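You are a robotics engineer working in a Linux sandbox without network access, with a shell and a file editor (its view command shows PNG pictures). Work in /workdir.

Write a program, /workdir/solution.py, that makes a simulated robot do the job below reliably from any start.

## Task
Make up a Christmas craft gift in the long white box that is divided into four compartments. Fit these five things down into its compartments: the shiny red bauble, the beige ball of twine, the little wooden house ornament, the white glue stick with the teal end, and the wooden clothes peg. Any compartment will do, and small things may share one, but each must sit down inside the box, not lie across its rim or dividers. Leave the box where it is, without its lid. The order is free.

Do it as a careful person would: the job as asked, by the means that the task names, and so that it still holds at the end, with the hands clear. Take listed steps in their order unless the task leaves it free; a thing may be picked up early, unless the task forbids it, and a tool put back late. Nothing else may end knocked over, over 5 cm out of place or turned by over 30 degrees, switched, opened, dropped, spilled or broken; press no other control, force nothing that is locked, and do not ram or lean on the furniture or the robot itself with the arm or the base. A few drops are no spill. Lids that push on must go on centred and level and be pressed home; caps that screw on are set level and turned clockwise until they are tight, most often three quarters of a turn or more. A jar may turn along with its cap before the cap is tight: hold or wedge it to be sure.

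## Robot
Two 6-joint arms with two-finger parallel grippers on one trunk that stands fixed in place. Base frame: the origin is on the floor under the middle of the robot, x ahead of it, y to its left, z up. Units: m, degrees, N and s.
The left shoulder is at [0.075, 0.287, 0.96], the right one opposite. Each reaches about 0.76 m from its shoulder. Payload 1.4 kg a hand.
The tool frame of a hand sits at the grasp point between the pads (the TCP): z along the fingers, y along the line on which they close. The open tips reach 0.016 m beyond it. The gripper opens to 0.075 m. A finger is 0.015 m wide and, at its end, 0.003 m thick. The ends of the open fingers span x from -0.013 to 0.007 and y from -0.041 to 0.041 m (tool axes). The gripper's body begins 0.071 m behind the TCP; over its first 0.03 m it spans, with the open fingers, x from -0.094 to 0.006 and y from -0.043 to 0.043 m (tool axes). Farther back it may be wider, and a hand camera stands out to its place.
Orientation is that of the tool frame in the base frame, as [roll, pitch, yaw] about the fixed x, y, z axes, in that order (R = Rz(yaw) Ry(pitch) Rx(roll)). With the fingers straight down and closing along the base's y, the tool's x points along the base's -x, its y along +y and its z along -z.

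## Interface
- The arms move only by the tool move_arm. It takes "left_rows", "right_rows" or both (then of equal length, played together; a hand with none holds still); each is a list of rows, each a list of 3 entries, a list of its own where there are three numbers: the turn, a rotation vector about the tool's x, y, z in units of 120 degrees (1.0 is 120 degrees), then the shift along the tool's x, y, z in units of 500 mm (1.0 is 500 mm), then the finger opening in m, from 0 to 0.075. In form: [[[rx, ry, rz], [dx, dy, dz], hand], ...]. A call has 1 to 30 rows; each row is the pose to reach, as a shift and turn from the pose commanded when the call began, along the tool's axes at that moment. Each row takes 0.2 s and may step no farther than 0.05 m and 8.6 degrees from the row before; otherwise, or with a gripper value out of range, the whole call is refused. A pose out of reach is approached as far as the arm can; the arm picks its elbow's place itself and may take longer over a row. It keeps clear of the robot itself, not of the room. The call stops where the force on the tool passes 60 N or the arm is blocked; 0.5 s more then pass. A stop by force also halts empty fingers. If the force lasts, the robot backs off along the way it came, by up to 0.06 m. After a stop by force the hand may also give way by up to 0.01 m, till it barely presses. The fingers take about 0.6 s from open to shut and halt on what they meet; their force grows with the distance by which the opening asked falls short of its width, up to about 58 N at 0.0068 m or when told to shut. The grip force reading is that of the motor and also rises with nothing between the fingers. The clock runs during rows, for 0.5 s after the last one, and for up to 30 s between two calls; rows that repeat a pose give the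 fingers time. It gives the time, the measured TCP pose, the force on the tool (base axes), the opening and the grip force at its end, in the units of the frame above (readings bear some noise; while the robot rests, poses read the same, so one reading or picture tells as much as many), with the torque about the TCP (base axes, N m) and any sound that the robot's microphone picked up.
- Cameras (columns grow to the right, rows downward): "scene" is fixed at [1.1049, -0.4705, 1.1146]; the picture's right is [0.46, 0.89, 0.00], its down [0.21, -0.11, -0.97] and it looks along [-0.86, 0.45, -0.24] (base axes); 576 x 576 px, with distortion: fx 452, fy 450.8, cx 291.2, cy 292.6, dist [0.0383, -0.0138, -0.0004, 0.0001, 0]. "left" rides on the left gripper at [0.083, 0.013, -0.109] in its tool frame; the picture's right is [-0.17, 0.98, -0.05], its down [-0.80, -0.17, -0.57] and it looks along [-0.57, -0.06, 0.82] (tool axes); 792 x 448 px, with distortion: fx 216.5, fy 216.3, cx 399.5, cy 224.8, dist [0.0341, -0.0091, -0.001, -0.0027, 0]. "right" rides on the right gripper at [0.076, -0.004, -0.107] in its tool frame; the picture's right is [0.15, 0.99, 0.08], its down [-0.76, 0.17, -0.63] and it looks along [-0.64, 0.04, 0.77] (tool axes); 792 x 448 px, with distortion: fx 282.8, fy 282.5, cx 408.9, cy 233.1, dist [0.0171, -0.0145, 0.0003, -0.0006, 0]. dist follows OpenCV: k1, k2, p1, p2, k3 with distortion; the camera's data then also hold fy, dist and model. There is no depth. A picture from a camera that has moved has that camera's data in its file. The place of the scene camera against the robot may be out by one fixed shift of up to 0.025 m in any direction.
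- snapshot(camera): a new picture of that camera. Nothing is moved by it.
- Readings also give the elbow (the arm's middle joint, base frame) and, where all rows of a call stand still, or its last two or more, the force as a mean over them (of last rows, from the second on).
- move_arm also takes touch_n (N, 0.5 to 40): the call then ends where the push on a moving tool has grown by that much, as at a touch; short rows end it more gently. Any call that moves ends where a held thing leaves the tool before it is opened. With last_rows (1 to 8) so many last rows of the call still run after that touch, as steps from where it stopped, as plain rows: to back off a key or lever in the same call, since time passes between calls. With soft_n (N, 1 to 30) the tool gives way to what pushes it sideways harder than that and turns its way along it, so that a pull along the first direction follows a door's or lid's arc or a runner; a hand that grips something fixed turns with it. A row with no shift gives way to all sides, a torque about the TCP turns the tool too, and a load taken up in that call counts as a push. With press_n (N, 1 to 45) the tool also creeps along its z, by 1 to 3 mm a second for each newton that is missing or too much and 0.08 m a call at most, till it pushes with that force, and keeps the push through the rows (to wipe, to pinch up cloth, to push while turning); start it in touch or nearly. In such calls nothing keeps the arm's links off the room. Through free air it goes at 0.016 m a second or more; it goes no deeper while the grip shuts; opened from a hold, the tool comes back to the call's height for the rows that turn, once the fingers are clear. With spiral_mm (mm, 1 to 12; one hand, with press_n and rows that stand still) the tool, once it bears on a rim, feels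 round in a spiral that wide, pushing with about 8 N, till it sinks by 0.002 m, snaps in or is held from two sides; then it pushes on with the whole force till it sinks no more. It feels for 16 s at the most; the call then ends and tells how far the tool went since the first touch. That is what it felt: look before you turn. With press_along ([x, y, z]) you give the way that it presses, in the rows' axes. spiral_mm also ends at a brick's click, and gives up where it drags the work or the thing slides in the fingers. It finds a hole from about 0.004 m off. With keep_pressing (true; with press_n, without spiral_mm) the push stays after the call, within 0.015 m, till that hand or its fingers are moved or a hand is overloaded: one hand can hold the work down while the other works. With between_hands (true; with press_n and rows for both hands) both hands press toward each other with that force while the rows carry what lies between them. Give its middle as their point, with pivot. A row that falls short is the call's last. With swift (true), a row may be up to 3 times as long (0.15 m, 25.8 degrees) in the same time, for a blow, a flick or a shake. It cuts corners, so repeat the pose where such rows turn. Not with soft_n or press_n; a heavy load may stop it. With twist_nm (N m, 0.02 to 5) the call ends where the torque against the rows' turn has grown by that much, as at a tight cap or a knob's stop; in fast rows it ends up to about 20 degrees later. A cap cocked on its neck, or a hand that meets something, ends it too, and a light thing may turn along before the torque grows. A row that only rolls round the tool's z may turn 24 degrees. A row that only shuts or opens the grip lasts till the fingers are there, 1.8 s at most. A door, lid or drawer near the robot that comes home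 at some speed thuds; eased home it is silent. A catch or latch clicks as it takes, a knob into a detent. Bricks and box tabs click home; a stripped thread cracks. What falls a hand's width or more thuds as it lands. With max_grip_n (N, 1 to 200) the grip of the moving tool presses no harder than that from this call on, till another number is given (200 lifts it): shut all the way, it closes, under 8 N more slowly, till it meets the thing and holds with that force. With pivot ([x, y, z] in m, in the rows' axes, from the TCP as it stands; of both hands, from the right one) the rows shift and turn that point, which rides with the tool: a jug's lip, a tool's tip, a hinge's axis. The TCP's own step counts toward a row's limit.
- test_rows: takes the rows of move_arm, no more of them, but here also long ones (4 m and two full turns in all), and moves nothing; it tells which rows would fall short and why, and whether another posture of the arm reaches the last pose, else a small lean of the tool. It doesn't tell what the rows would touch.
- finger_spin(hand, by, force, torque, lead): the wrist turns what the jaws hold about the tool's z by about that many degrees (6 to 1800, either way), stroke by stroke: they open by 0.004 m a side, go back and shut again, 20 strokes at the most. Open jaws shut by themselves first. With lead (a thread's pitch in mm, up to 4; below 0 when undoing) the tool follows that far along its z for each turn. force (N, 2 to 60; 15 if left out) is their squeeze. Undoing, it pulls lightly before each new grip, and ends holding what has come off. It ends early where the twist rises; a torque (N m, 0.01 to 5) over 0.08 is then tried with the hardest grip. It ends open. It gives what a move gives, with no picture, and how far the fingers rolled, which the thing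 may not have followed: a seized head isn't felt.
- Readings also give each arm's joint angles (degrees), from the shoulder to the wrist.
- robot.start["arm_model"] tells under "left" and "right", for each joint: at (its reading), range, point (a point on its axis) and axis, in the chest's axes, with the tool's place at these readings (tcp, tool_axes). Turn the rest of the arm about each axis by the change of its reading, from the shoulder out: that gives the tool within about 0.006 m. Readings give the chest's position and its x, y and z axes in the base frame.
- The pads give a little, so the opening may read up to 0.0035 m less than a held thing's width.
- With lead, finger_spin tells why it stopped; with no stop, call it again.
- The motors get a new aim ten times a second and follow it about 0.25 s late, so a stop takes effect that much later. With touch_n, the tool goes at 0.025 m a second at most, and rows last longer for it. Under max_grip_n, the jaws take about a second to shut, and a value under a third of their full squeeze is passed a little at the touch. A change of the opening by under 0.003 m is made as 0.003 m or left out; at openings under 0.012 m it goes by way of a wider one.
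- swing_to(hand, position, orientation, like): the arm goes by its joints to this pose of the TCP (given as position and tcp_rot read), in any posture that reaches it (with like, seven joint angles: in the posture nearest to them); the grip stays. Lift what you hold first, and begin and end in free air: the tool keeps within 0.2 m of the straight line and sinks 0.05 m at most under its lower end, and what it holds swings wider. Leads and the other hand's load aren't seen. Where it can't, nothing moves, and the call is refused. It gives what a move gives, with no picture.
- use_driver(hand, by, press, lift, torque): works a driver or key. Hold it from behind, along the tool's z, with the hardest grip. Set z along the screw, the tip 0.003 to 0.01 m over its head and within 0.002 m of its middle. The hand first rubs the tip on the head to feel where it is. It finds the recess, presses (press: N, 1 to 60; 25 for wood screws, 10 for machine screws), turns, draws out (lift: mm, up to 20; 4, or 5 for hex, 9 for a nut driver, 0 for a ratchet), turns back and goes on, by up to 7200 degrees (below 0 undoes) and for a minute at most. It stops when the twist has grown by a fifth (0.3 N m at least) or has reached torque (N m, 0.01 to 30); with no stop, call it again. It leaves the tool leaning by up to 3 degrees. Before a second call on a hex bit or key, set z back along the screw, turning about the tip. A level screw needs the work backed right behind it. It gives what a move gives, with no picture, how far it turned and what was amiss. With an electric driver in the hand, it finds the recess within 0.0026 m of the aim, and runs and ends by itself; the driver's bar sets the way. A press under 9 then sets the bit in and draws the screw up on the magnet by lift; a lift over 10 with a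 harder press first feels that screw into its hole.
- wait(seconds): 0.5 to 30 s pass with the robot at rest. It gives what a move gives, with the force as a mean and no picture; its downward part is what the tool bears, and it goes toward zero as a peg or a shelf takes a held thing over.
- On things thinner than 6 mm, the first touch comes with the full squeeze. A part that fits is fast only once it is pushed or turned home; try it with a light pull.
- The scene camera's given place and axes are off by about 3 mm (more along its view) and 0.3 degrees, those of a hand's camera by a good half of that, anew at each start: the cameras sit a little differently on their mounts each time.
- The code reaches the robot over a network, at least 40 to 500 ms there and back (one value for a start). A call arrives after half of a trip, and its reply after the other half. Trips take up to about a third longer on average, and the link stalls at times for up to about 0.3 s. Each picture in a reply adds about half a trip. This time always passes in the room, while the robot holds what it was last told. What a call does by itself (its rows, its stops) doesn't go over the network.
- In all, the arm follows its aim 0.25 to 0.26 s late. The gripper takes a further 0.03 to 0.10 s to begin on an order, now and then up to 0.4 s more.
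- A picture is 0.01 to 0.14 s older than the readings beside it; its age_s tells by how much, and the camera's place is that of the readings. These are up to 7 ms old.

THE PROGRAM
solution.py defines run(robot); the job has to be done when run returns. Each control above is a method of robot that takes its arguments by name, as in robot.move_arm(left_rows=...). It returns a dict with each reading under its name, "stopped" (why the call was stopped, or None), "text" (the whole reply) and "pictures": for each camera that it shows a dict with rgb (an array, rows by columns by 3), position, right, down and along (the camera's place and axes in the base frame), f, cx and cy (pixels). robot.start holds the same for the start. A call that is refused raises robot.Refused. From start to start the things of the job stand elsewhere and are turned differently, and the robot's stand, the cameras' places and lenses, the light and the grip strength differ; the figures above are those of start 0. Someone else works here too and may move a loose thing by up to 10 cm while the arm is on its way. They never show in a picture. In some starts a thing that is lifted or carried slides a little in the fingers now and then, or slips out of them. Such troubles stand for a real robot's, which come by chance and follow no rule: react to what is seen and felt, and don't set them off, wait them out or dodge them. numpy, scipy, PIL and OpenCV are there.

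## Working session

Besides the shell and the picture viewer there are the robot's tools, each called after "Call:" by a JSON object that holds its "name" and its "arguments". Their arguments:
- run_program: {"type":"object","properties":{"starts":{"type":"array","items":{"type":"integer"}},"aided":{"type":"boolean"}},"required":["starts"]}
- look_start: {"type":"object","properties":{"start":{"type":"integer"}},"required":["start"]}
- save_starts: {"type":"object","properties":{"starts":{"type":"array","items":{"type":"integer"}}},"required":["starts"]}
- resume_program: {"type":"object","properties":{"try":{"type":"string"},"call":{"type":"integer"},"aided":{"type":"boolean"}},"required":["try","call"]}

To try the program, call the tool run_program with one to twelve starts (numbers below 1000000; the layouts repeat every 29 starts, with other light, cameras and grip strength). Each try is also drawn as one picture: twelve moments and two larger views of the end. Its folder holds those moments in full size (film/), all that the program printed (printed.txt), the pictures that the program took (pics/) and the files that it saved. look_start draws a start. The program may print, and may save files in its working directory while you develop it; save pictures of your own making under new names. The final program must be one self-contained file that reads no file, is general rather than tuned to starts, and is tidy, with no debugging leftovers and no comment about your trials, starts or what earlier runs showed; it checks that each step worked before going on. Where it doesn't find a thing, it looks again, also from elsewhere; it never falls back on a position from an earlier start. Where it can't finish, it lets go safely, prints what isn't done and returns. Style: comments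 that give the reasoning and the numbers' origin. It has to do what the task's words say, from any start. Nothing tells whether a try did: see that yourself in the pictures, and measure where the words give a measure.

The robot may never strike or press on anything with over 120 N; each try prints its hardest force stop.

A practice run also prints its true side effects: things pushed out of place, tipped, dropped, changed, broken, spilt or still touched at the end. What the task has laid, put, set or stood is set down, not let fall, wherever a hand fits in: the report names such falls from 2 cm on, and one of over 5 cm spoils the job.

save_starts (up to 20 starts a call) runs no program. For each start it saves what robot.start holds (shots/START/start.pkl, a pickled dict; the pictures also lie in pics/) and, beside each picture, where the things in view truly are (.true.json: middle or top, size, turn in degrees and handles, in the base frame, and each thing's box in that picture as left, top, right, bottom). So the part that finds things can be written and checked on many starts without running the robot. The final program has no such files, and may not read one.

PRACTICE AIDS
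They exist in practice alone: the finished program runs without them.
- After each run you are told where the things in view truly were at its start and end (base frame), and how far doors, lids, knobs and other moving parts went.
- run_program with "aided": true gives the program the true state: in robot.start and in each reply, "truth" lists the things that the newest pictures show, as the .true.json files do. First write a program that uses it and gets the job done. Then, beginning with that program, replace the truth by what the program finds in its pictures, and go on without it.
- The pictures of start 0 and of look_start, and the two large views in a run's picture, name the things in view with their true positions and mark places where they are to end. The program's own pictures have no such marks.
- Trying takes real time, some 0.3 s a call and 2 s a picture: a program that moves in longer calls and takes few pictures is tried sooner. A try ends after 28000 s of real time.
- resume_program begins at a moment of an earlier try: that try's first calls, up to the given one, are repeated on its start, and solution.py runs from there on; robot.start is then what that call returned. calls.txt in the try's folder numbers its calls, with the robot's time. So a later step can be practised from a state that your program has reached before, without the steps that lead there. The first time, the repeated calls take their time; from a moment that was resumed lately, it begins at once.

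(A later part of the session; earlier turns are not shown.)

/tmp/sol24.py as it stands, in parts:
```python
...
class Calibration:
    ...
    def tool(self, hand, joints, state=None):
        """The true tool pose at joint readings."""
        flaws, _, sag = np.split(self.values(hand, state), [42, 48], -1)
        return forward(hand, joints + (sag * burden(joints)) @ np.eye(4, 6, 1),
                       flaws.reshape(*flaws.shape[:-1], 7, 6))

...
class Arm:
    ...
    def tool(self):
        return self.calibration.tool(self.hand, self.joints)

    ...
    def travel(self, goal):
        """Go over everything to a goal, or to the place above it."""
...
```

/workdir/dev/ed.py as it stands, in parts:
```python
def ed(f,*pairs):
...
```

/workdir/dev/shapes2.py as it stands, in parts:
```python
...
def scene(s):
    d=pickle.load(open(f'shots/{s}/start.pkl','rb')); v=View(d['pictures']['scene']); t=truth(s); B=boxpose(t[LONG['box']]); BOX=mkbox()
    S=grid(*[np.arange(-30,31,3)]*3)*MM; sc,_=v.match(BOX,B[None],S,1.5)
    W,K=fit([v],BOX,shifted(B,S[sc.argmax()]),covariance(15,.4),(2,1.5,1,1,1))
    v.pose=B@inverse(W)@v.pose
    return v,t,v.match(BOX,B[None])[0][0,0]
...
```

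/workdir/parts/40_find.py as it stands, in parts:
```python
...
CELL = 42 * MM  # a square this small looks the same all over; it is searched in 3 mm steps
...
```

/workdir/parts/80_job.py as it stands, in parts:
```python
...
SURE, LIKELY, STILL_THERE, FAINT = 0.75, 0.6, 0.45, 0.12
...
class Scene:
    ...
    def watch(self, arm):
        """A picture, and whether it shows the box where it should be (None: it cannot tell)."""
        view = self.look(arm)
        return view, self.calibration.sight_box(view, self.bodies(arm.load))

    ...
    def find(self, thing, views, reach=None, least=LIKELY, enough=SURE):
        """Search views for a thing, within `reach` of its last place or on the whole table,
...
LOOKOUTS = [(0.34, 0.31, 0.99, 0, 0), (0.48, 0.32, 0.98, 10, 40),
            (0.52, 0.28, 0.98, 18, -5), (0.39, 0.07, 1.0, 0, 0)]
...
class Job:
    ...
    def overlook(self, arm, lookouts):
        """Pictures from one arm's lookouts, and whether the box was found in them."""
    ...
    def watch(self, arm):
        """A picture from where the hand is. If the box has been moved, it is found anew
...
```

```bash
cd /workdir; cat parts/70_plan.py; cat dev/trace.py; cat dev/build.sh dev/sum.sh
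```

```text
# ------------------------------------------------------------------ planning
# The fingers flare to 10 cm, the compartments are 6.5 cm wide and the far ones lie at
# the end of the arms' reach. So grip and resting place are chosen together, by a random
# search for the least risk. Room is reckoned with balls, as rows of (x, y, z, radius).

PICK_PLAY, RELEASE_PLAY = 20 * MM, 8 * MM  # opening beyond a thing's width
GENTLE_FALL = 15 * MM  # from 2 cm on a thing counts as let fall


def past_corner(a, b):
    """Signed distance from the quarter plane in which a and b are both negative."""
    return np.where(np.minimum(a, b) > 0, np.sqrt(a * a + b * b), np.maximum(a, b))


def slot_sides(slot):
    """Where compartment 0 to 3 begins and ends along the box."""
    low = np.where(slot > 0, (slot - 2) * DIVIDER_PITCH + DIVIDER / 2, WALL - BOX_X)
    high = np.where(slot < 3, (slot - 1) * DIVIDER_PITCH - DIVIDER / 2, BOX_X - WALL)
    return np.float32(low * MM), np.float32(high * MM)


def slot_at(place):
    """The compartment at a place in the box's frame; None beside the box."""
    if abs(place[0]) < BOX_X * MM and abs(place[1]) < BOX_Y * MM:
        return np.clip(np.floor(place[0] / (DIVIDER_PITCH * MM)) + 2, 0, 3)
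    return None


def box_room(balls, slot=None):
    """Clearance of balls (box frame) that come down beside the box or into a compartment."""
    x, y, z, radius = np.moveaxis(balls, -1, 0)
    z = z - 2 * MM  # a finger's edge dips between two of its balls
    over_rim = z - BOX_TOP * MM
    beside = past_corner(abs(x) - BOX_X * MM, abs(y) - BOX_Y * MM)
    room = past_corner(beside, over_rim)
    if slot is not None:
        low, high = slot_sides(np.asarray(slot)[..., None])
        within = np.minimum(past_corner(-beside - WALL * MM, over_rim),
                            past_corner(np.minimum(x - low, high - x), z - DIVIDER_TOP * MM))
        # Only the hand's large parts may hang outside: a wall could pass between small balls.
        room = np.where(radius > 14 * MM, np.maximum(within, room), within)
    return (room - radius).min(-1)


def ball_room(coming, lying):
    """Clearance of balls (..., n, 4) that come from above to balls (m, 4) that lie there."""
    room = np.full(coming.shape[:-1], np.float32(0.1))
    if len(lying):
        outside = np.maximum((lying[:, :3] - lying[:, 3:]).min(0) - UP - coming[..., :3],
                             coming[..., :3] - (lying[:, :3] + lying[:, 3:]).max(0))
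        near = outside.max(-1) < coming[..., 3] + 15 * MM
        x, y, z, radius = coming[near].T.copy()
        room[near] = np.min([np.sqrt((x - a) ** 2 + (y - b) ** 2 + np.maximum(z - c, 0) ** 2) - r
                             for a, b, c, r in np.float32(lying)], 0) - radius
    return room.min(-1)


def risk(room):
    """1 at a touch, falling off with 2.5 mm, which is about how exactly the hand moves."""
    depth = -np.asarray(room, float) / (2.5 * MM)
    return np.where(depth < 0, np.exp(np.minimum(depth, 0)), (1 + depth) ** 2)


def reach_risk(calibration, hand, tool):
    """Risk of a tool pose, and of the last 15 mm down to it; a degree counts as 1 mm."""
    room = np.minimum(*[within_reach(calibration.joints(hand, shifted(tool, rise * UP), 1))
                        for rise in (0, 0.015)])
    joints = backward(hand, tool)
    too_far = norm((forward(hand, joints) - tool)[..., :3, 3])
    # Past 50 degrees of tilt the forearm comes down among the things on the table.
    flat = np.maximum(np.arccos(-0.999 * tool[..., 2, 2]) - 50 * DEG, 0) / (15 * DEG)
    # With the elbow under 45 degrees, the hand's height scatters by 5 mm and more.
    shaky = 0.3 * ramp(joints[..., 2], 50 * DEG, 25 * DEG)
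    return risk(room / DEG * MM - too_far) + flat ** 2 + shaky + 0.5 * (1 + tool[..., 2, 2])


Way = namedtuple("Way", "risk side slot genes opening pick grasp spot lying coming")


def among(ways, index):
    return Way(*[field[index] for field in ways])


class Planner:
    """The ways to take one thing from where it lies and set it into the box.

    A way has the fingers' opening and the tool's pose at the pick, the thing's pose in
    the tool's frame (`grasp`) and in the box's at the release (`spot`), and the balls of
    the thing (`lying`) and of thing and gripper (`coming`) there. It is made from 16
    genes between -1 and 1: eight for the grip and eight for the spot.
    """

    def __init__(self, calibration, thing, where, around):
        self.calibration, self.thing, self.where = calibration, thing, where
        self.around = around  # the balls of each other thing, in the box's frame
        self.reserved = []  # those of the things and grippers that are still to come
        self.held = None  # once gripped: the grasp, and the gap between the pads

    def grips(self, hand, genes):
        """For genes of grips: risk, opening, tool pose, grasp and the width held."""
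        thing, rotation = self.thing, self.where[:3, :3]
        heading, cant, lean, slide, climb, bite, skew, tip = genes.T
        across = (about(2, np.pi * heading) @ about(0, 45 * DEG * cant))[:, :, 1] @ rotation
        if len(thing.flats):
            across = thing.flats[(across @ thing.flats.T).argmax(1)]
        spans = across @ thing.body.corners.T
        width, middle = np.ptp(spans, axis=1), (spans.max(1) + spans.min(1)) / 2
        point = np.c_[slide, 0 * slide, np.maximum(climb, 0) * abs(across[:, 1])] * thing.slide
        point += across * (middle - (point * across).sum(1))[:, None]
        y = across @ rotation.T
        x = unit(np.cross(UP + 1e-6, y))
        upright = pose(np.stack([x, y, np.cross(x, y)], -1), apply(self.where, point))
        bite = thing.bite + (3 + 7 * bite) * MM
        # The pad's middle line runs back from the tip by 0.3 mm for each mm up.
        leaning = (pose(about(1, -(10 + 65 * lean) * DEG))
                   @ pose(place=np.c_[MM + 0.3 * bite, 0 * bite, bite - 16 * MM]))
        grasp = inverse(upright @ leaning) @ self.where
        # The hand may come askew: the light thing then turns square to the pads as they shut.
        askew = pose(about(2, 30 * DEG * skew ** 3) @ about(0, 30 * DEG * tip ** 3))
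        tool = upright @ askew @ leaning
        needed = 2 * abs(apply(inverse(tool) @ self.where, thing.shape.corners)[..., 1]).max(1)
        opening = np.minimum(needed + PICK_PLAY, WIDEST)

        to_box = inverse(self.calibration.box())
        gripper = gripper_at(to_box @ tool, opening)
        risks = (reach_risk(self.calibration, hand, tool) + risk(bite - thing.bite + 4 * MM)
                 + risk(2 * (gripper[..., 2] - gripper[..., 3]).min(1) + 4 * MM)
                 + risk(box_room(gripper, slot_at((to_box @ self.where)[:3, 3])))
                 + sum(risk(ball_room(gripper, balls) - 3 * MM) for balls in self.around)
                 + 0.05 * slide ** 2 + (point[:, 2] / (30 * MM)) ** 2 + 0.3 * y[:, 2] ** 2
                 + 2 * skew ** 4 + 6 * tip ** 4)
        if len(thing.loop):
            x, y, z, radius = np.moveaxis(balls_at(grasp, thing.loop), -1, 0)
            # Distance from a shut finger: from its tip, its front, its slanting back, its pad.
            off = np.max([z - 16 * MM, x - 7 * MM, 0.62 * z - 0.79 * x - 16.5 * MM,
                          width[:, None] / 2 - abs(y)], 0)
            risks += risk((np.minimum(off, z + 66 * MM) - radius).min(1) + 2 * MM)
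        return risks, opening, tool, grasp, width

    def ways(self, hand, genes):
        thing, box = self.thing, self.calibration.box()
        if self.held:
            grasp, width = (np.repeat([value], len(genes), 0) for value in self.held)
            risks, opening, pick = 0, width, self.where @ inverse(grasp)
        else:
            risks, opening, pick, grasp, width = self.grips(hand, genes[:, :8])
        sway, (heading, drop, slot, along, across) = genes[:, 8:11], genes[:, 11:].T
        slot = np.floor(1.999 * slot + 2)
        spot = pose(about(2, np.pi * heading) @ self.where[:3, :3] @ turn(sway * thing.sway))
        balls = balls_at(spot, thing.balls)
        least = (balls[..., :3] - balls[..., 3:]).min(1).T
        most = (balls[..., :3] + balls[..., 3:]).max(1).T
        inner = (BOX_Y - WALL) * MM
        for k, share, (low, high) in (0, along, slot_sides(slot)), (1, across, (-inner, inner)):
            spot[:, k, 3] = ((1 - share) * (low - least[k]) + (1 + share) * (high - most[k])) / 2
        spot[:, 2, 3] = FLOOR * MM - least[2] + (drop + 1) ** 2 * 9 * MM
        heights = thing.body.corners @ self.where[2, :3]
        fall = np.maximum(spot[:, 2, 3] + heights.min() - FLOOR * MM, 0)
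        place = spot @ inverse(grasp)
        lying, gripper = balls_at(spot, thing.balls), gripper_at(place, width + RELEASE_PLAY)
        # It may come to lie on another thing, but only after sinking under the rim.
        sink = np.maximum(fall + np.ptp(heights) - (BOX_TOP - FLOOR) * MM, 0)
        coming = np.concatenate([lying - np.float32(sink[:, None, None] * (*UP, 0)), gripper], 1)
        # A finger that grazes a wall only nudges the box; a thing on its top edge is stuck.
        risks = (risks + reach_risk(self.calibration, hand, box @ place)
                 + risk(box_room(lying, slot) + MM) + risk(box_room(gripper, slot) + 2 * MM)
                 + risk((gripper[..., 2] - gripper[..., 3]).min(1) + 3 * MM)
                 + sum(risk(ball_room(coming, balls)) for balls in self.around)
                 + sum(risk(ball_room(lying * [1, 1, -1, 1], balls * [1, 1, -1, 1]))
                       for balls in self.reserved)
                 + 0.3 * fall / GENTLE_FALL + (fall / GENTLE_FALL) ** 3 + 0.05 * (sway ** 2).sum(1))
        if thing is BAUBLE:
            # Its stiff loop has to get under the dividers' tops, too, and 5 degrees
            # of doubt about its heading make 7 mm at its end.
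            loop = lying[:, 1:]
            risks += (risk(DIVIDER_TOP * MM + fall - loop[..., 2].max(1))
                      + risk(box_room(loop, slot) - 9 * MM))
        return Way(risks, np.full(len(genes), SIDE[hand]), slot, genes, opening, pick, grasp, spot,
                   lying, coming)

    def search(self, hand, seeds=np.zeros((0, 16)), slot=None, rounds=30):
        """The least risky way for each of 15 parts of each compartment (or of one), best
        first. Keeping them all lets things make room for each other."""
        genes = np.vstack([seeds, RANDOM.uniform(-1, 1, (1500, 16))])
        kept, kept_risks = np.zeros((0, 16)), np.zeros(0)
        for scale in np.geomspace(0.4, 0.08, rounds):
            if slot is not None:
                genes[:, 13] = (slot - 1.5) / 2
            risks = np.r_[kept_risks, self.ways(hand, genes).risk]
            genes, risks = np.vstack([kept, genes])[risks.argsort()], np.sort(risks)
            parts = np.floor((0.9995 * genes[:, 13:] + 1) / 2 * [4, 3, 5]) @ [15, 5, 1]
            first = np.sort(np.unique(parts, return_index=True)[1])
            kept, kept_risks = genes[first], risks[first]
            odds = 1 / (kept_risks + 1)
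            genes = kept[RANDOM.choice(len(kept), 500, p=odds / odds.sum())]
            genes += (RANDOM.normal(0, scale, genes.shape) * RANDOM.exponential(1, (500, 1))
                      * (RANDOM.random(genes.shape) < 0.3))
            genes[:, [0, 11]] = wrap(np.pi * genes[:, [0, 11]]) / np.pi
            genes = np.clip(genes, -1, 1)
        return self.ways(hand, kept)

    def revise(self, hand, way):
        """A way brought up to date; if it has grown riskier, the best one in its compartment."""
        same = among(self.ways(hand, way.genes[None]), 0)
        if same.risk < way.risk + 0.3:
            return same
        return among(self.search(hand, way.genes[None], way.slot), 0)


def arrange(options):
    """One way for each thing, in their order, so that together they risk least."""
    beam = [(0.0, [])]
    for ways in options:
        longer = []
        for total, chosen in beam:
            risks = total + ways.risk + sum(risk(ball_room(ways.coming, way.lying))
                                            + 0.1 * (ways.slot == way.slot) for way in chosen)
            longer += [(risks[k], chosen + [among(ways, k)]) for k in np.argsort(risks)[:25]]
        longer.sort(key=lambda entry: entry[0])
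        # No more than four alike in their compartments, or these would crowd out the rest.
        beam, counts = [], Counter()
        for total, chosen in longer:
            slots = tuple(way.slot for way in chosen)
            counts[slots] += 1
            if counts[slots] <= (4 if len(chosen) > 1 else 15) and len(beam) < 120:
                beam.append((total, chosen))
    return beam[0]
# ---- development tracing (not part of the final program)
import resource,builtins,pickle,time,traceback
np.set_printoptions(precision=1,suppress=True,linewidth=220)
_LOG=open('log.txt','w',buffering=1);_REC=[];_S={'n':0,'pic':0,'t':0,'truth':{}}
def _log(*a):
    m=resource.getrusage(0).ru_maxrss>>10
    if m>_S.get('m',0)+20: _S['m']=m;builtins.print(f"[{_S['n']} {_S['t']:.0f}s] MEM",m,file=_LOG)
    builtins.print(f"[{_S['n']} {_S['t']:.0f}s]",*a,file=_LOG)
def print(*a): _log('PRINT',*a);builtins.print(*a)
_LONG={'box':'divided bauble box',TWINE:'ball of twine',HOUSE:'wooden house ornament',BAUBLE:'boxed bauble',GLUE:'glue stick',PEG:'clothes peg'}
def _a(T): return f'tilt{np.arccos(-T[2,2]*.9999)/DEG:3.0f} cant{np.arcsin(T[2,1])/DEG:4.0f} lean{np.arctan2(-T[2,0],-T[2,2])/DEG:4.0f}'
def _p(T): return f"{T[:3,3]/MM} rpy{Rotation.from_matrix(T[:3,:3]).as_euler('xyz',degrees=True).round()}"
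def _w(w): return f"{'LR'[int(w.side<0)]}{w.slot:.0f} risk {w.risk:.1f} pick {_a(w.pick)} sk{(30*w.genes[6:8]**3).round()} grasp {w.grasp[:3,3]/MM} place {_a(w.spot@inverse(w.grasp))} spot {_p(w.spot)} room {box_room(w.lying,w.slot)/MM:.0f} {box_room(w.coming[len(w.lying):],w.slot)/MM:.0f}"
class _Robot:
    def __init__(s,r): s.r=r;s.start=r.start;s.Refused=r.Refused;_REC.append(r.start);_S['truth'].update({t['name']:t for t in r.start.get('truth',[])})
    def move_arm(s,**k):
        o=s.r.move_arm(**k);_S['n']+=1;_S['t']=o['t'];_S['last']=o;_REC.append({a:b for a,b in o.items() if a not in('truth',) and (a!='text' or o['stopped'])})
        odd={a:b for a,b in o.items() if b and a not in('t','text','truth','pictures') and not a.startswith(('left_','right_','chest')) and 'allow a turn' not in a}
        if odd:_log('ODD',odd)
        return o
    def snapshot(s,**k):
        if _S['n']>900: raise KeyError('too long')
        o=s.r.snapshot(**k);_S['n']+=1;_S['pic']+=1;_REC.append(o);_S['truth'].update({t['name']:t for t in o.get('truth',[])});return o
def _wrap(owner,name,after):
    f=getattr(owner,name) if owner else globals()[name]
    def g(*a,**k):
        t=time.process_time();r=f(*a,**k);_S['dt']=time.process_time()-t;after(r,*a,**k);return r
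    setattr(owner,name,g) if owner else globals().__setitem__(name,g)
def _draw(view,items,name):
    im=cv2.resize(view.rgb[...,::-1],None,fx=1.5,fy=1.5,interpolation=cv2.INTER_CUBIC)
    for sh,T,col in items:
        _,P,px,st=view.outline(sh,T[None])
        for p,s,z in zip(px,st,P[:,2]):
            a=((p-s*.25+.5)*1.5-.5)*16;b=((p+s*.25+.5)*1.5-.5)*16
            if z>.02 and abs(a).max()<1e6: cv2.line(im,tuple(int(x) for x in a),tuple(int(x) for x in b),col,1,cv2.LINE_AA,4)
    cv2.imwrite(name,im)
def _follow(r,s,postures,**k):
    B=inverse(s.calibration.box());T=s.tool();G=postures[-1]
    _log('   mv',s.hand[0],'at',(B@T)[:3,3]/MM,'err',(B@T-B@G)[:3,3]/MM,'F',_S['last'][s.hand+'_ft_force'],f'gap {s.gap/MM:.1f}','trim',s.trim/MM,f'j3 {s.joints[2]/DEG:.0f}')
def _send(r,s,aims,**k): _AIMS.append((_S['n'],s.hand,np.array(aims),s.aim,s.goal,s.drag,s.joints,s.trim,s.load and s.load.name))
_AIMS=[]
def _look(v,s):
    v.n=_S['n'];_log(f'  pic {v.n}',s.hand,_a(s.tool()))
def _sight(r,s,v,others=()):
    m=np.ravel(v.match(BOX,s.box()[None],others=others))
    _log(f'  box in pic {v.n}',r,f'{m[0]/(m[1]+.01):.2f} seen {m[1]:.2f}',s.state[-4:-1]/MM,round(s.state[-1]/DEG,1));_draw(v,[(BOX,s.box(),(255,0,0))]+[(a,b,(0,255,255)) for a,b in others],f'b{v.n:03d}.jpg')
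def _err(cal,th,T):
    t=_S['truth']
    if _LONG['box'] not in t or _LONG[th] not in t: return ''
    b=t[_LONG['box']];B=pose(about(2,b['yaw']*DEG),b['centre'][:2]+[b['centre'][2]-.0328]);E=cal.box()
    if B[:3,0]@E[:3,0]<0:B=B@pose(about(2,np.pi))
    C=th.shape.corners;c=(C.min(0)+C.max(0))/2-(th is HOUSE)*np.array([.003,0,0])
    return f"ERR {(apply(inverse(E)@T,c[None])-apply(inverse(B),np.array([t[_LONG[th]]['centre']])))[0]/MM}"
def _watch(r,s,arm):
    if arm.load:
        v=r[0];T=s.calibration.tool(v.hand,v.joints)@arm.grasp;B=inverse(s.calibration.box())
        _log('  held',arm.load.name,_p(B@T),_err(s.calibration,arm.load,T),'ray',10*unit((B@T-B@v.pose)[:3,3]))
_wrap(Scene,'watch',_watch)
def _find(r,s,th,views,*a,**k):
    _log(f' find {th.name} {[v.n for v in views]} {a} -> {r:.2f}',*([_p(s.in_box(th)),_err(s.calibration,th,s.where(th))] if th in s.places else []),f"{_S['dt']:.0f}s")
    if th in s.places and len(views)<5:
        for v in views:_draw(v,[(th.shape,s.where(th),(0,255,0))],f'f{v.n:03d}.jpg')
_HELD=[]
def _inhand(r,v,th,g,f):
    _HELD.append((v.n,v.hand,v.gap,v.pose,th.name,g,r));pickle.dump(_HELD,open('held.pkl','wb'))
    m=np.ravel(v.match(th.body,r[None],blur=.8))
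    _log(f'  in hand pic {v.n} {m[0]/(m[1]+.1)/th.outline:.2f} seen {m[1]:.2f} moved',(r-g)[:3,3]/MM,turn_vector(r[:3,:3]@g[:3,:3].T)/DEG);_draw(v,[(th.shape,g,(0,0,255)),(th.shape,r,(0,255,0))],f'h{v.n:03d}.jpg')
_wrap(Arm,'send',_send);_wrap(Arm,'follow',_follow);_wrap(Arm,'look',_look);_wrap(Calibration,'sight_box',_sight);_wrap(Scene,'find',_find);_wrap(None,'in_hand',_inhand)
_wrap(Arm,'lower',lambda r,s,g,*a:_log('  lower',a,'miss',s.miss(g)[0]/MM))
_wrap(Arm,'grip',lambda r,s,o,**k:_log(f'  grip {o/MM:.1f} gap {s.gap/MM:.1f}',_S['last'][s.hand+'_grip_force'],'at',(inverse(s.calibration.box())@s.tool())[:3,3]/MM))
_wrap(Planner,'revise',lambda r,s,h,w,**k:_log(' revise',f"{_S['dt']:.0f}s",_w(r)))
_wrap(None,'arrange',lambda r,o:[_log(f'PLAN {r[0]:.1f}',_w(w)) for w in r[1]])
_wrap(Calibration,'find_box',lambda r,s,*a:_log(' find_box',r,f"{_S['dt']:.0f}s"))
_run=run
def run(robot):
    t=time.time()
    try:_run(_Robot(robot))
    except Exception: print(traceback.format_exc())
    finally:
        _log(f'END real {time.time()-t:.0f}s cpu {time.process_time():.0f}s pics',_S['pic']);pickle.dump(_AIMS,open('aims.pkl','wb'));pickle.dump(_REC,open('rec.pkl','wb'))
#!/bin/bash
# dev/build.sh [extra files]: solution.py = parts + extras
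cd /workdir; cat parts/*.py "$@" > solution.py; python -m py_compile solution.py && wc -l solution.py
#!/bin/bash
for d in /workdir/runs/$1_*; do echo "== $(basename $d)"; grep -h -E "PRINT|ODD" $d/log.txt | grep -v "All five" | sed -E "s/; the commanded pose is now the measured one//g" | cut -c1-150; grep -E " grip " $d/log.txt | awk '{printf "%s/%s/%s ", $4,$6,$7} END {print ""}'; grep -E " find " $d/log.txt | sed -E 's/^\[([0-9]+).* ([a-z]+) \[[0-9, ]+\] \(.*-> ([-0-9.]+).*/\1 \2 \3/' | awk '$3<0.62{printf "%s:%s:%s ", $1,$2,$3} END {print ""}'; done
```

```bash
cd /workdir/dev; grep -n "def watch" ../parts/80_job.py; cat ed.py; python - <<'E'
from ed import ed
ed('80',
('''    def vantage(self, arm, thing, views):''','''    def watch(self, arm):
        """A picture from where the hand is. If the box has been moved, it is found anew
        first, since every grip is planned to clear its walls."""
        view, in_place = self.scene.watch(arm)
        if in_place is not False:
            return view
        here = arm.tool()
        self.overlook(arm, LOOKOUTS)
        arm.travel(here)
        return self.scene.watch(arm)[0]

    def vantage(self, arm, thing, views):'''),
('views.append(self.scene.watch(arm)[0])','views.append(self.watch(arm))'),
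('self.scene.find(thing, [self.scene.watch(arm)[0]], 3 * CELL, SURE)','self.scene.find(thing, [self.watch(arm)], 3 * CELL, SURE)'),
('            view = self.scene.watch(arm)[0]\n','            view = self.watch(arm)\n'))
E
cd ..; grep -n "watch(" parts/80_job.py; dev/build.sh dev/trace.py; ps aux | grep -c "python"
```

```text
64:    def watch(self, arm):
def ed(f,*pairs):
    import glob
    p=glob.glob(f'/workdir/parts/{f}*')[0] if f[0].isdigit() else f'/workdir/{f}';s=open(p).read()
    for x in pairs:
        assert s.count(x[0])==1,(f,x[0],s.count(x[0]))
        if len(x)==2: s=s.replace(*x)
        else: a=s.index(x[0]);b=s.index(x[1],a);s=s[:a]+x[2]+s[b:]
    open(p,'w').write(s)
64:    def watch(self, arm):
157:    def watch(self, arm):
160:        view, in_place = self.scene.watch(arm)
166:        return self.scene.watch(arm)[0]
194:            views.append(self.watch(arm))
207:                self.scene.find(thing, [self.watch(arm)], 3 * CELL, SURE)
262:            view = self.watch(arm)
300:            lost = self.scene.watch(arm)[1] is False
2014 solution.py
2
```

Call:
{"name": "run_program", "arguments": {"starts": [124,125,126,127,128,129]}}

```text
start 124: the program ran to its end; ended at 997 s after 417 calls; force stops 0; side effects: none; picture: runs/027_start124/film.png
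truly, at the start (base frame, m): boxed bauble middle [0.415, -0.211, 0.799], turned -90.0 degrees; divided bauble box middle [0.517, 0.05, 0.801], turned 167.0 degrees; ball of twine middle [0.383, 0.287, 0.798], turned -53.0 degrees; wooden house ornament middle [0.649, 0.223, 0.814], turned -99.0 degrees; glue stick middle [0.559, -0.239, 0.78], turned -94.0 degrees; clothes peg middle [0.332, -0.06, 0.773], turned 106.0 degrees
truly, at the end (base frame, m): boxed bauble middle [0.492, 0.061, 0.798], turned 170.0 degrees; divided bauble box middle [0.521, 0.051, 0.801], turned 167.0 degrees; ball of twine middle [0.618, 0.025, 0.802], turned -86.0 degrees; wooden house ornament middle [0.556, 0.043, 0.818], turned -76.0 degrees; glue stick middle [0.426, 0.068, 0.784], turned -14.0 degrees; clothes peg middle [0.578, 0.053, 0.777], turned 78.0 degrees; gift card middle [0.637, 0.553, 0.768], turned -90.0 degrees; left table drawer middle [0.523, 0.373, 0.661], slid to 0.0 (shut 0.0, open 0.32)
truly, parts that move: left table drawer slides from 0 (shut) to 320 (open) mm: 0 at the start, 0 to 0 on the way, 0 at the end; green fold-out ornament cover turns from 0 (shut) to 355 (open) degrees: -0 at the start, -0 to -0 on the way, -0 at the end; right table drawer slides from 0 (shut) to 320 (open) mm: 0 at the start, 0 to 0 on the way, 0 at the end; brown fold-out ornament cover turns from 0 (shut) to 355 (open) degrees: 354.7 at the start, 354.7 to 354.7 on the way, 354.7 at the end
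The clothes peg: it is not where it was.
The clothes peg: it is not where it was.
The clothes peg: it is not where it was.
The glue stick: it is not where it was.
The red bauble: it is not where it was.
The wooden house: it is not where it was.
All five things sit in the box's compartments.

start 125: the program ran to its end; ended at 464 s after 220 calls; force stops 0; side effects: none; picture: runs/027_start125/film.png
truly, at the start (base frame, m): boxed bauble middle [0.403, -0.267, 0.789], turned -94.0 degrees; divided bauble box middle [0.515, -0.052, 0.791], turned 83.0 degrees; ball of twine middle [0.414, 0.292, 0.788], turned -134.0 degrees; wooden house ornament middle [0.519, 0.287, 0.804], turned 90.0 degrees; glue stick middle [0.532, -0.287, 0.77], turned -100.0 degrees; clothes peg middle [0.375, -0.154, 0.763], turned 154.0 degrees; green fold-out ornament cover middle [0.633, -0.284, 0.76], turned to -0.0 degrees (shut 0.0, open 355.0); right table drawer middle [0.512, -0.292, 0.651], slid to 0.0 (shut 0.0, open 0.32); small green fold-out paper ornament middle [0.632, -0.308, 0.759], turned -130.0 degrees
truly, at the end (base frame, m): boxed bauble middle [0.53, 0.047, 0.787], turned 82.0 degrees; divided bauble box middle [0.516, -0.052, 0.791], turned 83.0 degrees; ball of twine middle [0.534, -0.087, 0.792], turned 118.0 degrees; wooden house ornament middle [0.522, -0.009, 0.808], turned 18.0 degrees; glue stick middle [0.501, -0.153, 0.774], turned -98.0 degrees; clothes peg middle [0.504, -0.032, 0.767], turned 172.0 degrees
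truly, parts that move: green fold-out ornament cover turns from 0 (shut) to 355 (open) degrees: -0 at the start, -0 to -0 on the way, -0 at the end; right table drawer slides from 0 (shut) to 320 (open) mm: 0 at the start, 0 to 0 on the way, 0 at the end; left table drawer slides from 0 (shut) to 320 (open) mm: 0 at the start, 0 to 0 on the way, 0 at the end; brown fold-out ornament cover turns from 0 (shut) to 355 (open) degrees: 354.7 at the start, 354.7 to 354.7 on the way, 354.7 at the end
All five things sit in the box's compartments.

start 126: the program ran to its end; ended at 510 s after 222 calls; force stops 0; side effects: none; picture: runs/027_start126/film.png
truly, at the start (base frame, m): boxed bauble middle [0.473, -0.249, 0.794], turned -89.0 degrees; divided bauble box middle [0.502, -0.036, 0.795], turned 93.0 degrees; ball of twine middle [0.592, 0.147, 0.792], turned 156.0 degrees; wooden house ornament middle [0.601, 0.303, 0.808], turned 103.0 degrees; glue stick middle [0.605, -0.258, 0.774], turned -102.0 degrees; clothes peg middle [0.403, -0.234, 0.767], turned -92.0 degrees
truly, at the end (base frame, m): boxed bauble middle [0.518, -0.068, 0.791], turned -84.0 degrees; divided bauble box middle [0.506, -0.038, 0.795], turned 96.0 degrees; ball of twine middle [0.506, -0.006, 0.796], turned 58.0 degrees; wooden house ornament middle [0.495, 0.061, 0.812], turned 36.0 degrees; glue stick middle [0.512, -0.139, 0.779], turned -88.0 degrees; clothes peg middle [0.488, -0.09, 0.771], turned 175.0 degrees
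truly, parts that move: left table drawer slides from 0 (shut) to 320 (open) mm: 0 at the start, 0 to 0 on the way, 0 at the end; right table drawer slides from 0 (shut) to 320 (open) mm: 0 at the start, 0 to 0 on the way, 0 at the end; green fold-out ornament cover turns from 0 (shut) to 355 (open) degrees: -0 at the start, -0 to -0 on the way, -0 at the end
All five things sit in the box's compartments.

start 127: the program ran to its end; ended at 480 s after 229 calls; force stops 0; side effects: none; picture: runs/027_start127/film.png
truly, at the start (base frame, m): boxed bauble middle [0.433, -0.267, 0.785], turned -92.0 degrees; divided bauble box middle [0.608, -0.039, 0.786], turned 123.0 degrees; ball of twine middle [0.395, 0.195, 0.783], turned 160.0 degrees; wooden house ornament middle [0.557, 0.217, 0.8], turned 52.0 degrees; glue stick middle [0.56, -0.279, 0.766], turned -80.0 degrees; clothes peg middle [0.411, -0.113, 0.759], turned 0.0 degrees
truly, at the end (base frame, m): boxed bauble middle [0.624, -0.063, 0.782], turned 101.0 degrees; divided bauble box middle [0.607, -0.036, 0.786], turned 123.0 degrees; ball of twine middle [0.554, 0.048, 0.787], turned 139.0 degrees; wooden house ornament middle [0.591, 0.003, 0.804], turned 66.0 degrees; glue stick middle [0.666, -0.128, 0.77], turned -52.0 degrees; clothes peg middle [0.583, -0.029, 0.763], turned 27.0 degrees
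truly, parts that move: left table drawer slides from 0 (shut) to 320 (open) mm: 0 at the start, 0 to 0 on the way, 0 at the end; right table drawer slides from 0 (shut) to 320 (open) mm: 0 at the start, 0 to 0 on the way, 0 at the end; green fold-out ornament cover turns from 0 (shut) to 355 (open) degrees: -0 at the start, -0 to -0 on the way, -0 at the end; brown fold-out ornament cover turns from 0 (shut) to 355 (open) degrees: 354.7 at the start, 354.7 to 354.7 on the way, 354.7 at the end
All five things sit in the box's compartments.

start 128: the program ran to its end; ended at 421 s after 213 calls; force stops 0; side effects: none; picture: runs/027_start128/film.png
truly, at the start (base frame, m): boxed bauble middle [0.423, -0.311, 0.797], turned -95.0 degrees; divided bauble box middle [0.556, -0.135, 0.799], turned 3.0 degrees; ball of twine middle [0.472, 0.144, 0.796], turned 47.0 degrees; wooden house ornament middle [0.68, 0.048, 0.812], turned 38.0 degrees; glue stick middle [0.546, -0.334, 0.778], turned -80.0 degrees; clothes peg middle [0.354, -0.203, 0.771], turned 60.0 degrees; right table drawer middle [0.531, -0.336, 0.66], slid to 0.0 (shut 0.0, open 0.32)
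truly, at the end (base frame, m): boxed bauble middle [0.656, -0.119, 0.794], turned 23.0 degrees; divided bauble box middle [0.556, -0.134, 0.799], turned 3.0 degrees; ball of twine middle [0.591, -0.145, 0.8], turned 4.0 degrees; wooden house ornament middle [0.45, -0.152, 0.816], turned -70.0 degrees; glue stick middle [0.523, -0.135, 0.783], turned 3.0 degrees; clothes peg middle [0.542, -0.141, 0.775], turned 93.0 degrees
truly, parts that move: right table drawer slides from 0 (shut) to 320 (open) mm: 0 at the start, 0 to 0 on the way, 0 at the end; left table drawer slides from 0 (shut) to 320 (open) mm: 0 at the start, 0 to 0 on the way, 0 at the end; green fold-out ornament cover turns from 0 (shut) to 355 (open) degrees: -0 at the start, -0 to -0 on the way, -0 at the end; brown fold-out ornament cover turns from 0 (shut) to 355 (open) degrees: 354.7 at the start, 354.7 to 354.7 on the way, 354.7 at the end
All five things sit in the box's compartments.

start 129: the program ran to its end; ended at 439 s after 240 calls; force stops 0; side effects: none; picture: runs/027_start129/film.png
truly, at the start (base frame, m): boxed bauble middle [0.448, -0.266, 0.783], turned -92.0 degrees; divided bauble box middle [0.626, -0.064, 0.785], turned -178.0 degrees; ball of twine middle [0.427, 0.277, 0.781], turned -159.0 degrees; wooden house ornament middle [0.63, 0.107, 0.798], turned 73.0 degrees; glue stick middle [0.58, -0.285, 0.764], turned -74.0 degrees; clothes peg middle [0.495, -0.189, 0.757], turned 162.0 degrees
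truly, at the end (base frame, m): boxed bauble middle [0.663, -0.058, 0.781], turned 31.0 degrees; divided bauble box middle [0.629, -0.062, 0.785], turned -178.0 degrees; ball of twine middle [0.596, -0.086, 0.785], turned 158.0 degrees; wooden house ornament middle [0.593, -0.026, 0.802], turned 18.0 degrees; glue stick middle [0.519, -0.067, 0.768], turned 14.0 degrees; clothes peg middle [0.549, -0.045, 0.761], turned -79.0 degrees
truly, parts that move: left table drawer slides from 0 (shut) to 320 (open) mm: 0 at the start, 0 to 0 on the way, 0 at the end; right table drawer slides from 0 (shut) to 320 (open) mm: 0 at the start, 0 to 0 on the way, 0 at the end; green fold-out ornament cover turns from 0 (shut) to 355 (open) degrees: -0 at the start, -0 to -0 on the way, -0 at the end; brown fold-out ornament cover turns from 0 (shut) to 355 (open) degrees: 354.6 at the start, 354.6 to 354.6 on the way, 354.6 at the end
The ball of twine: it is not where it was.
All five things sit in the box's compartments.
```

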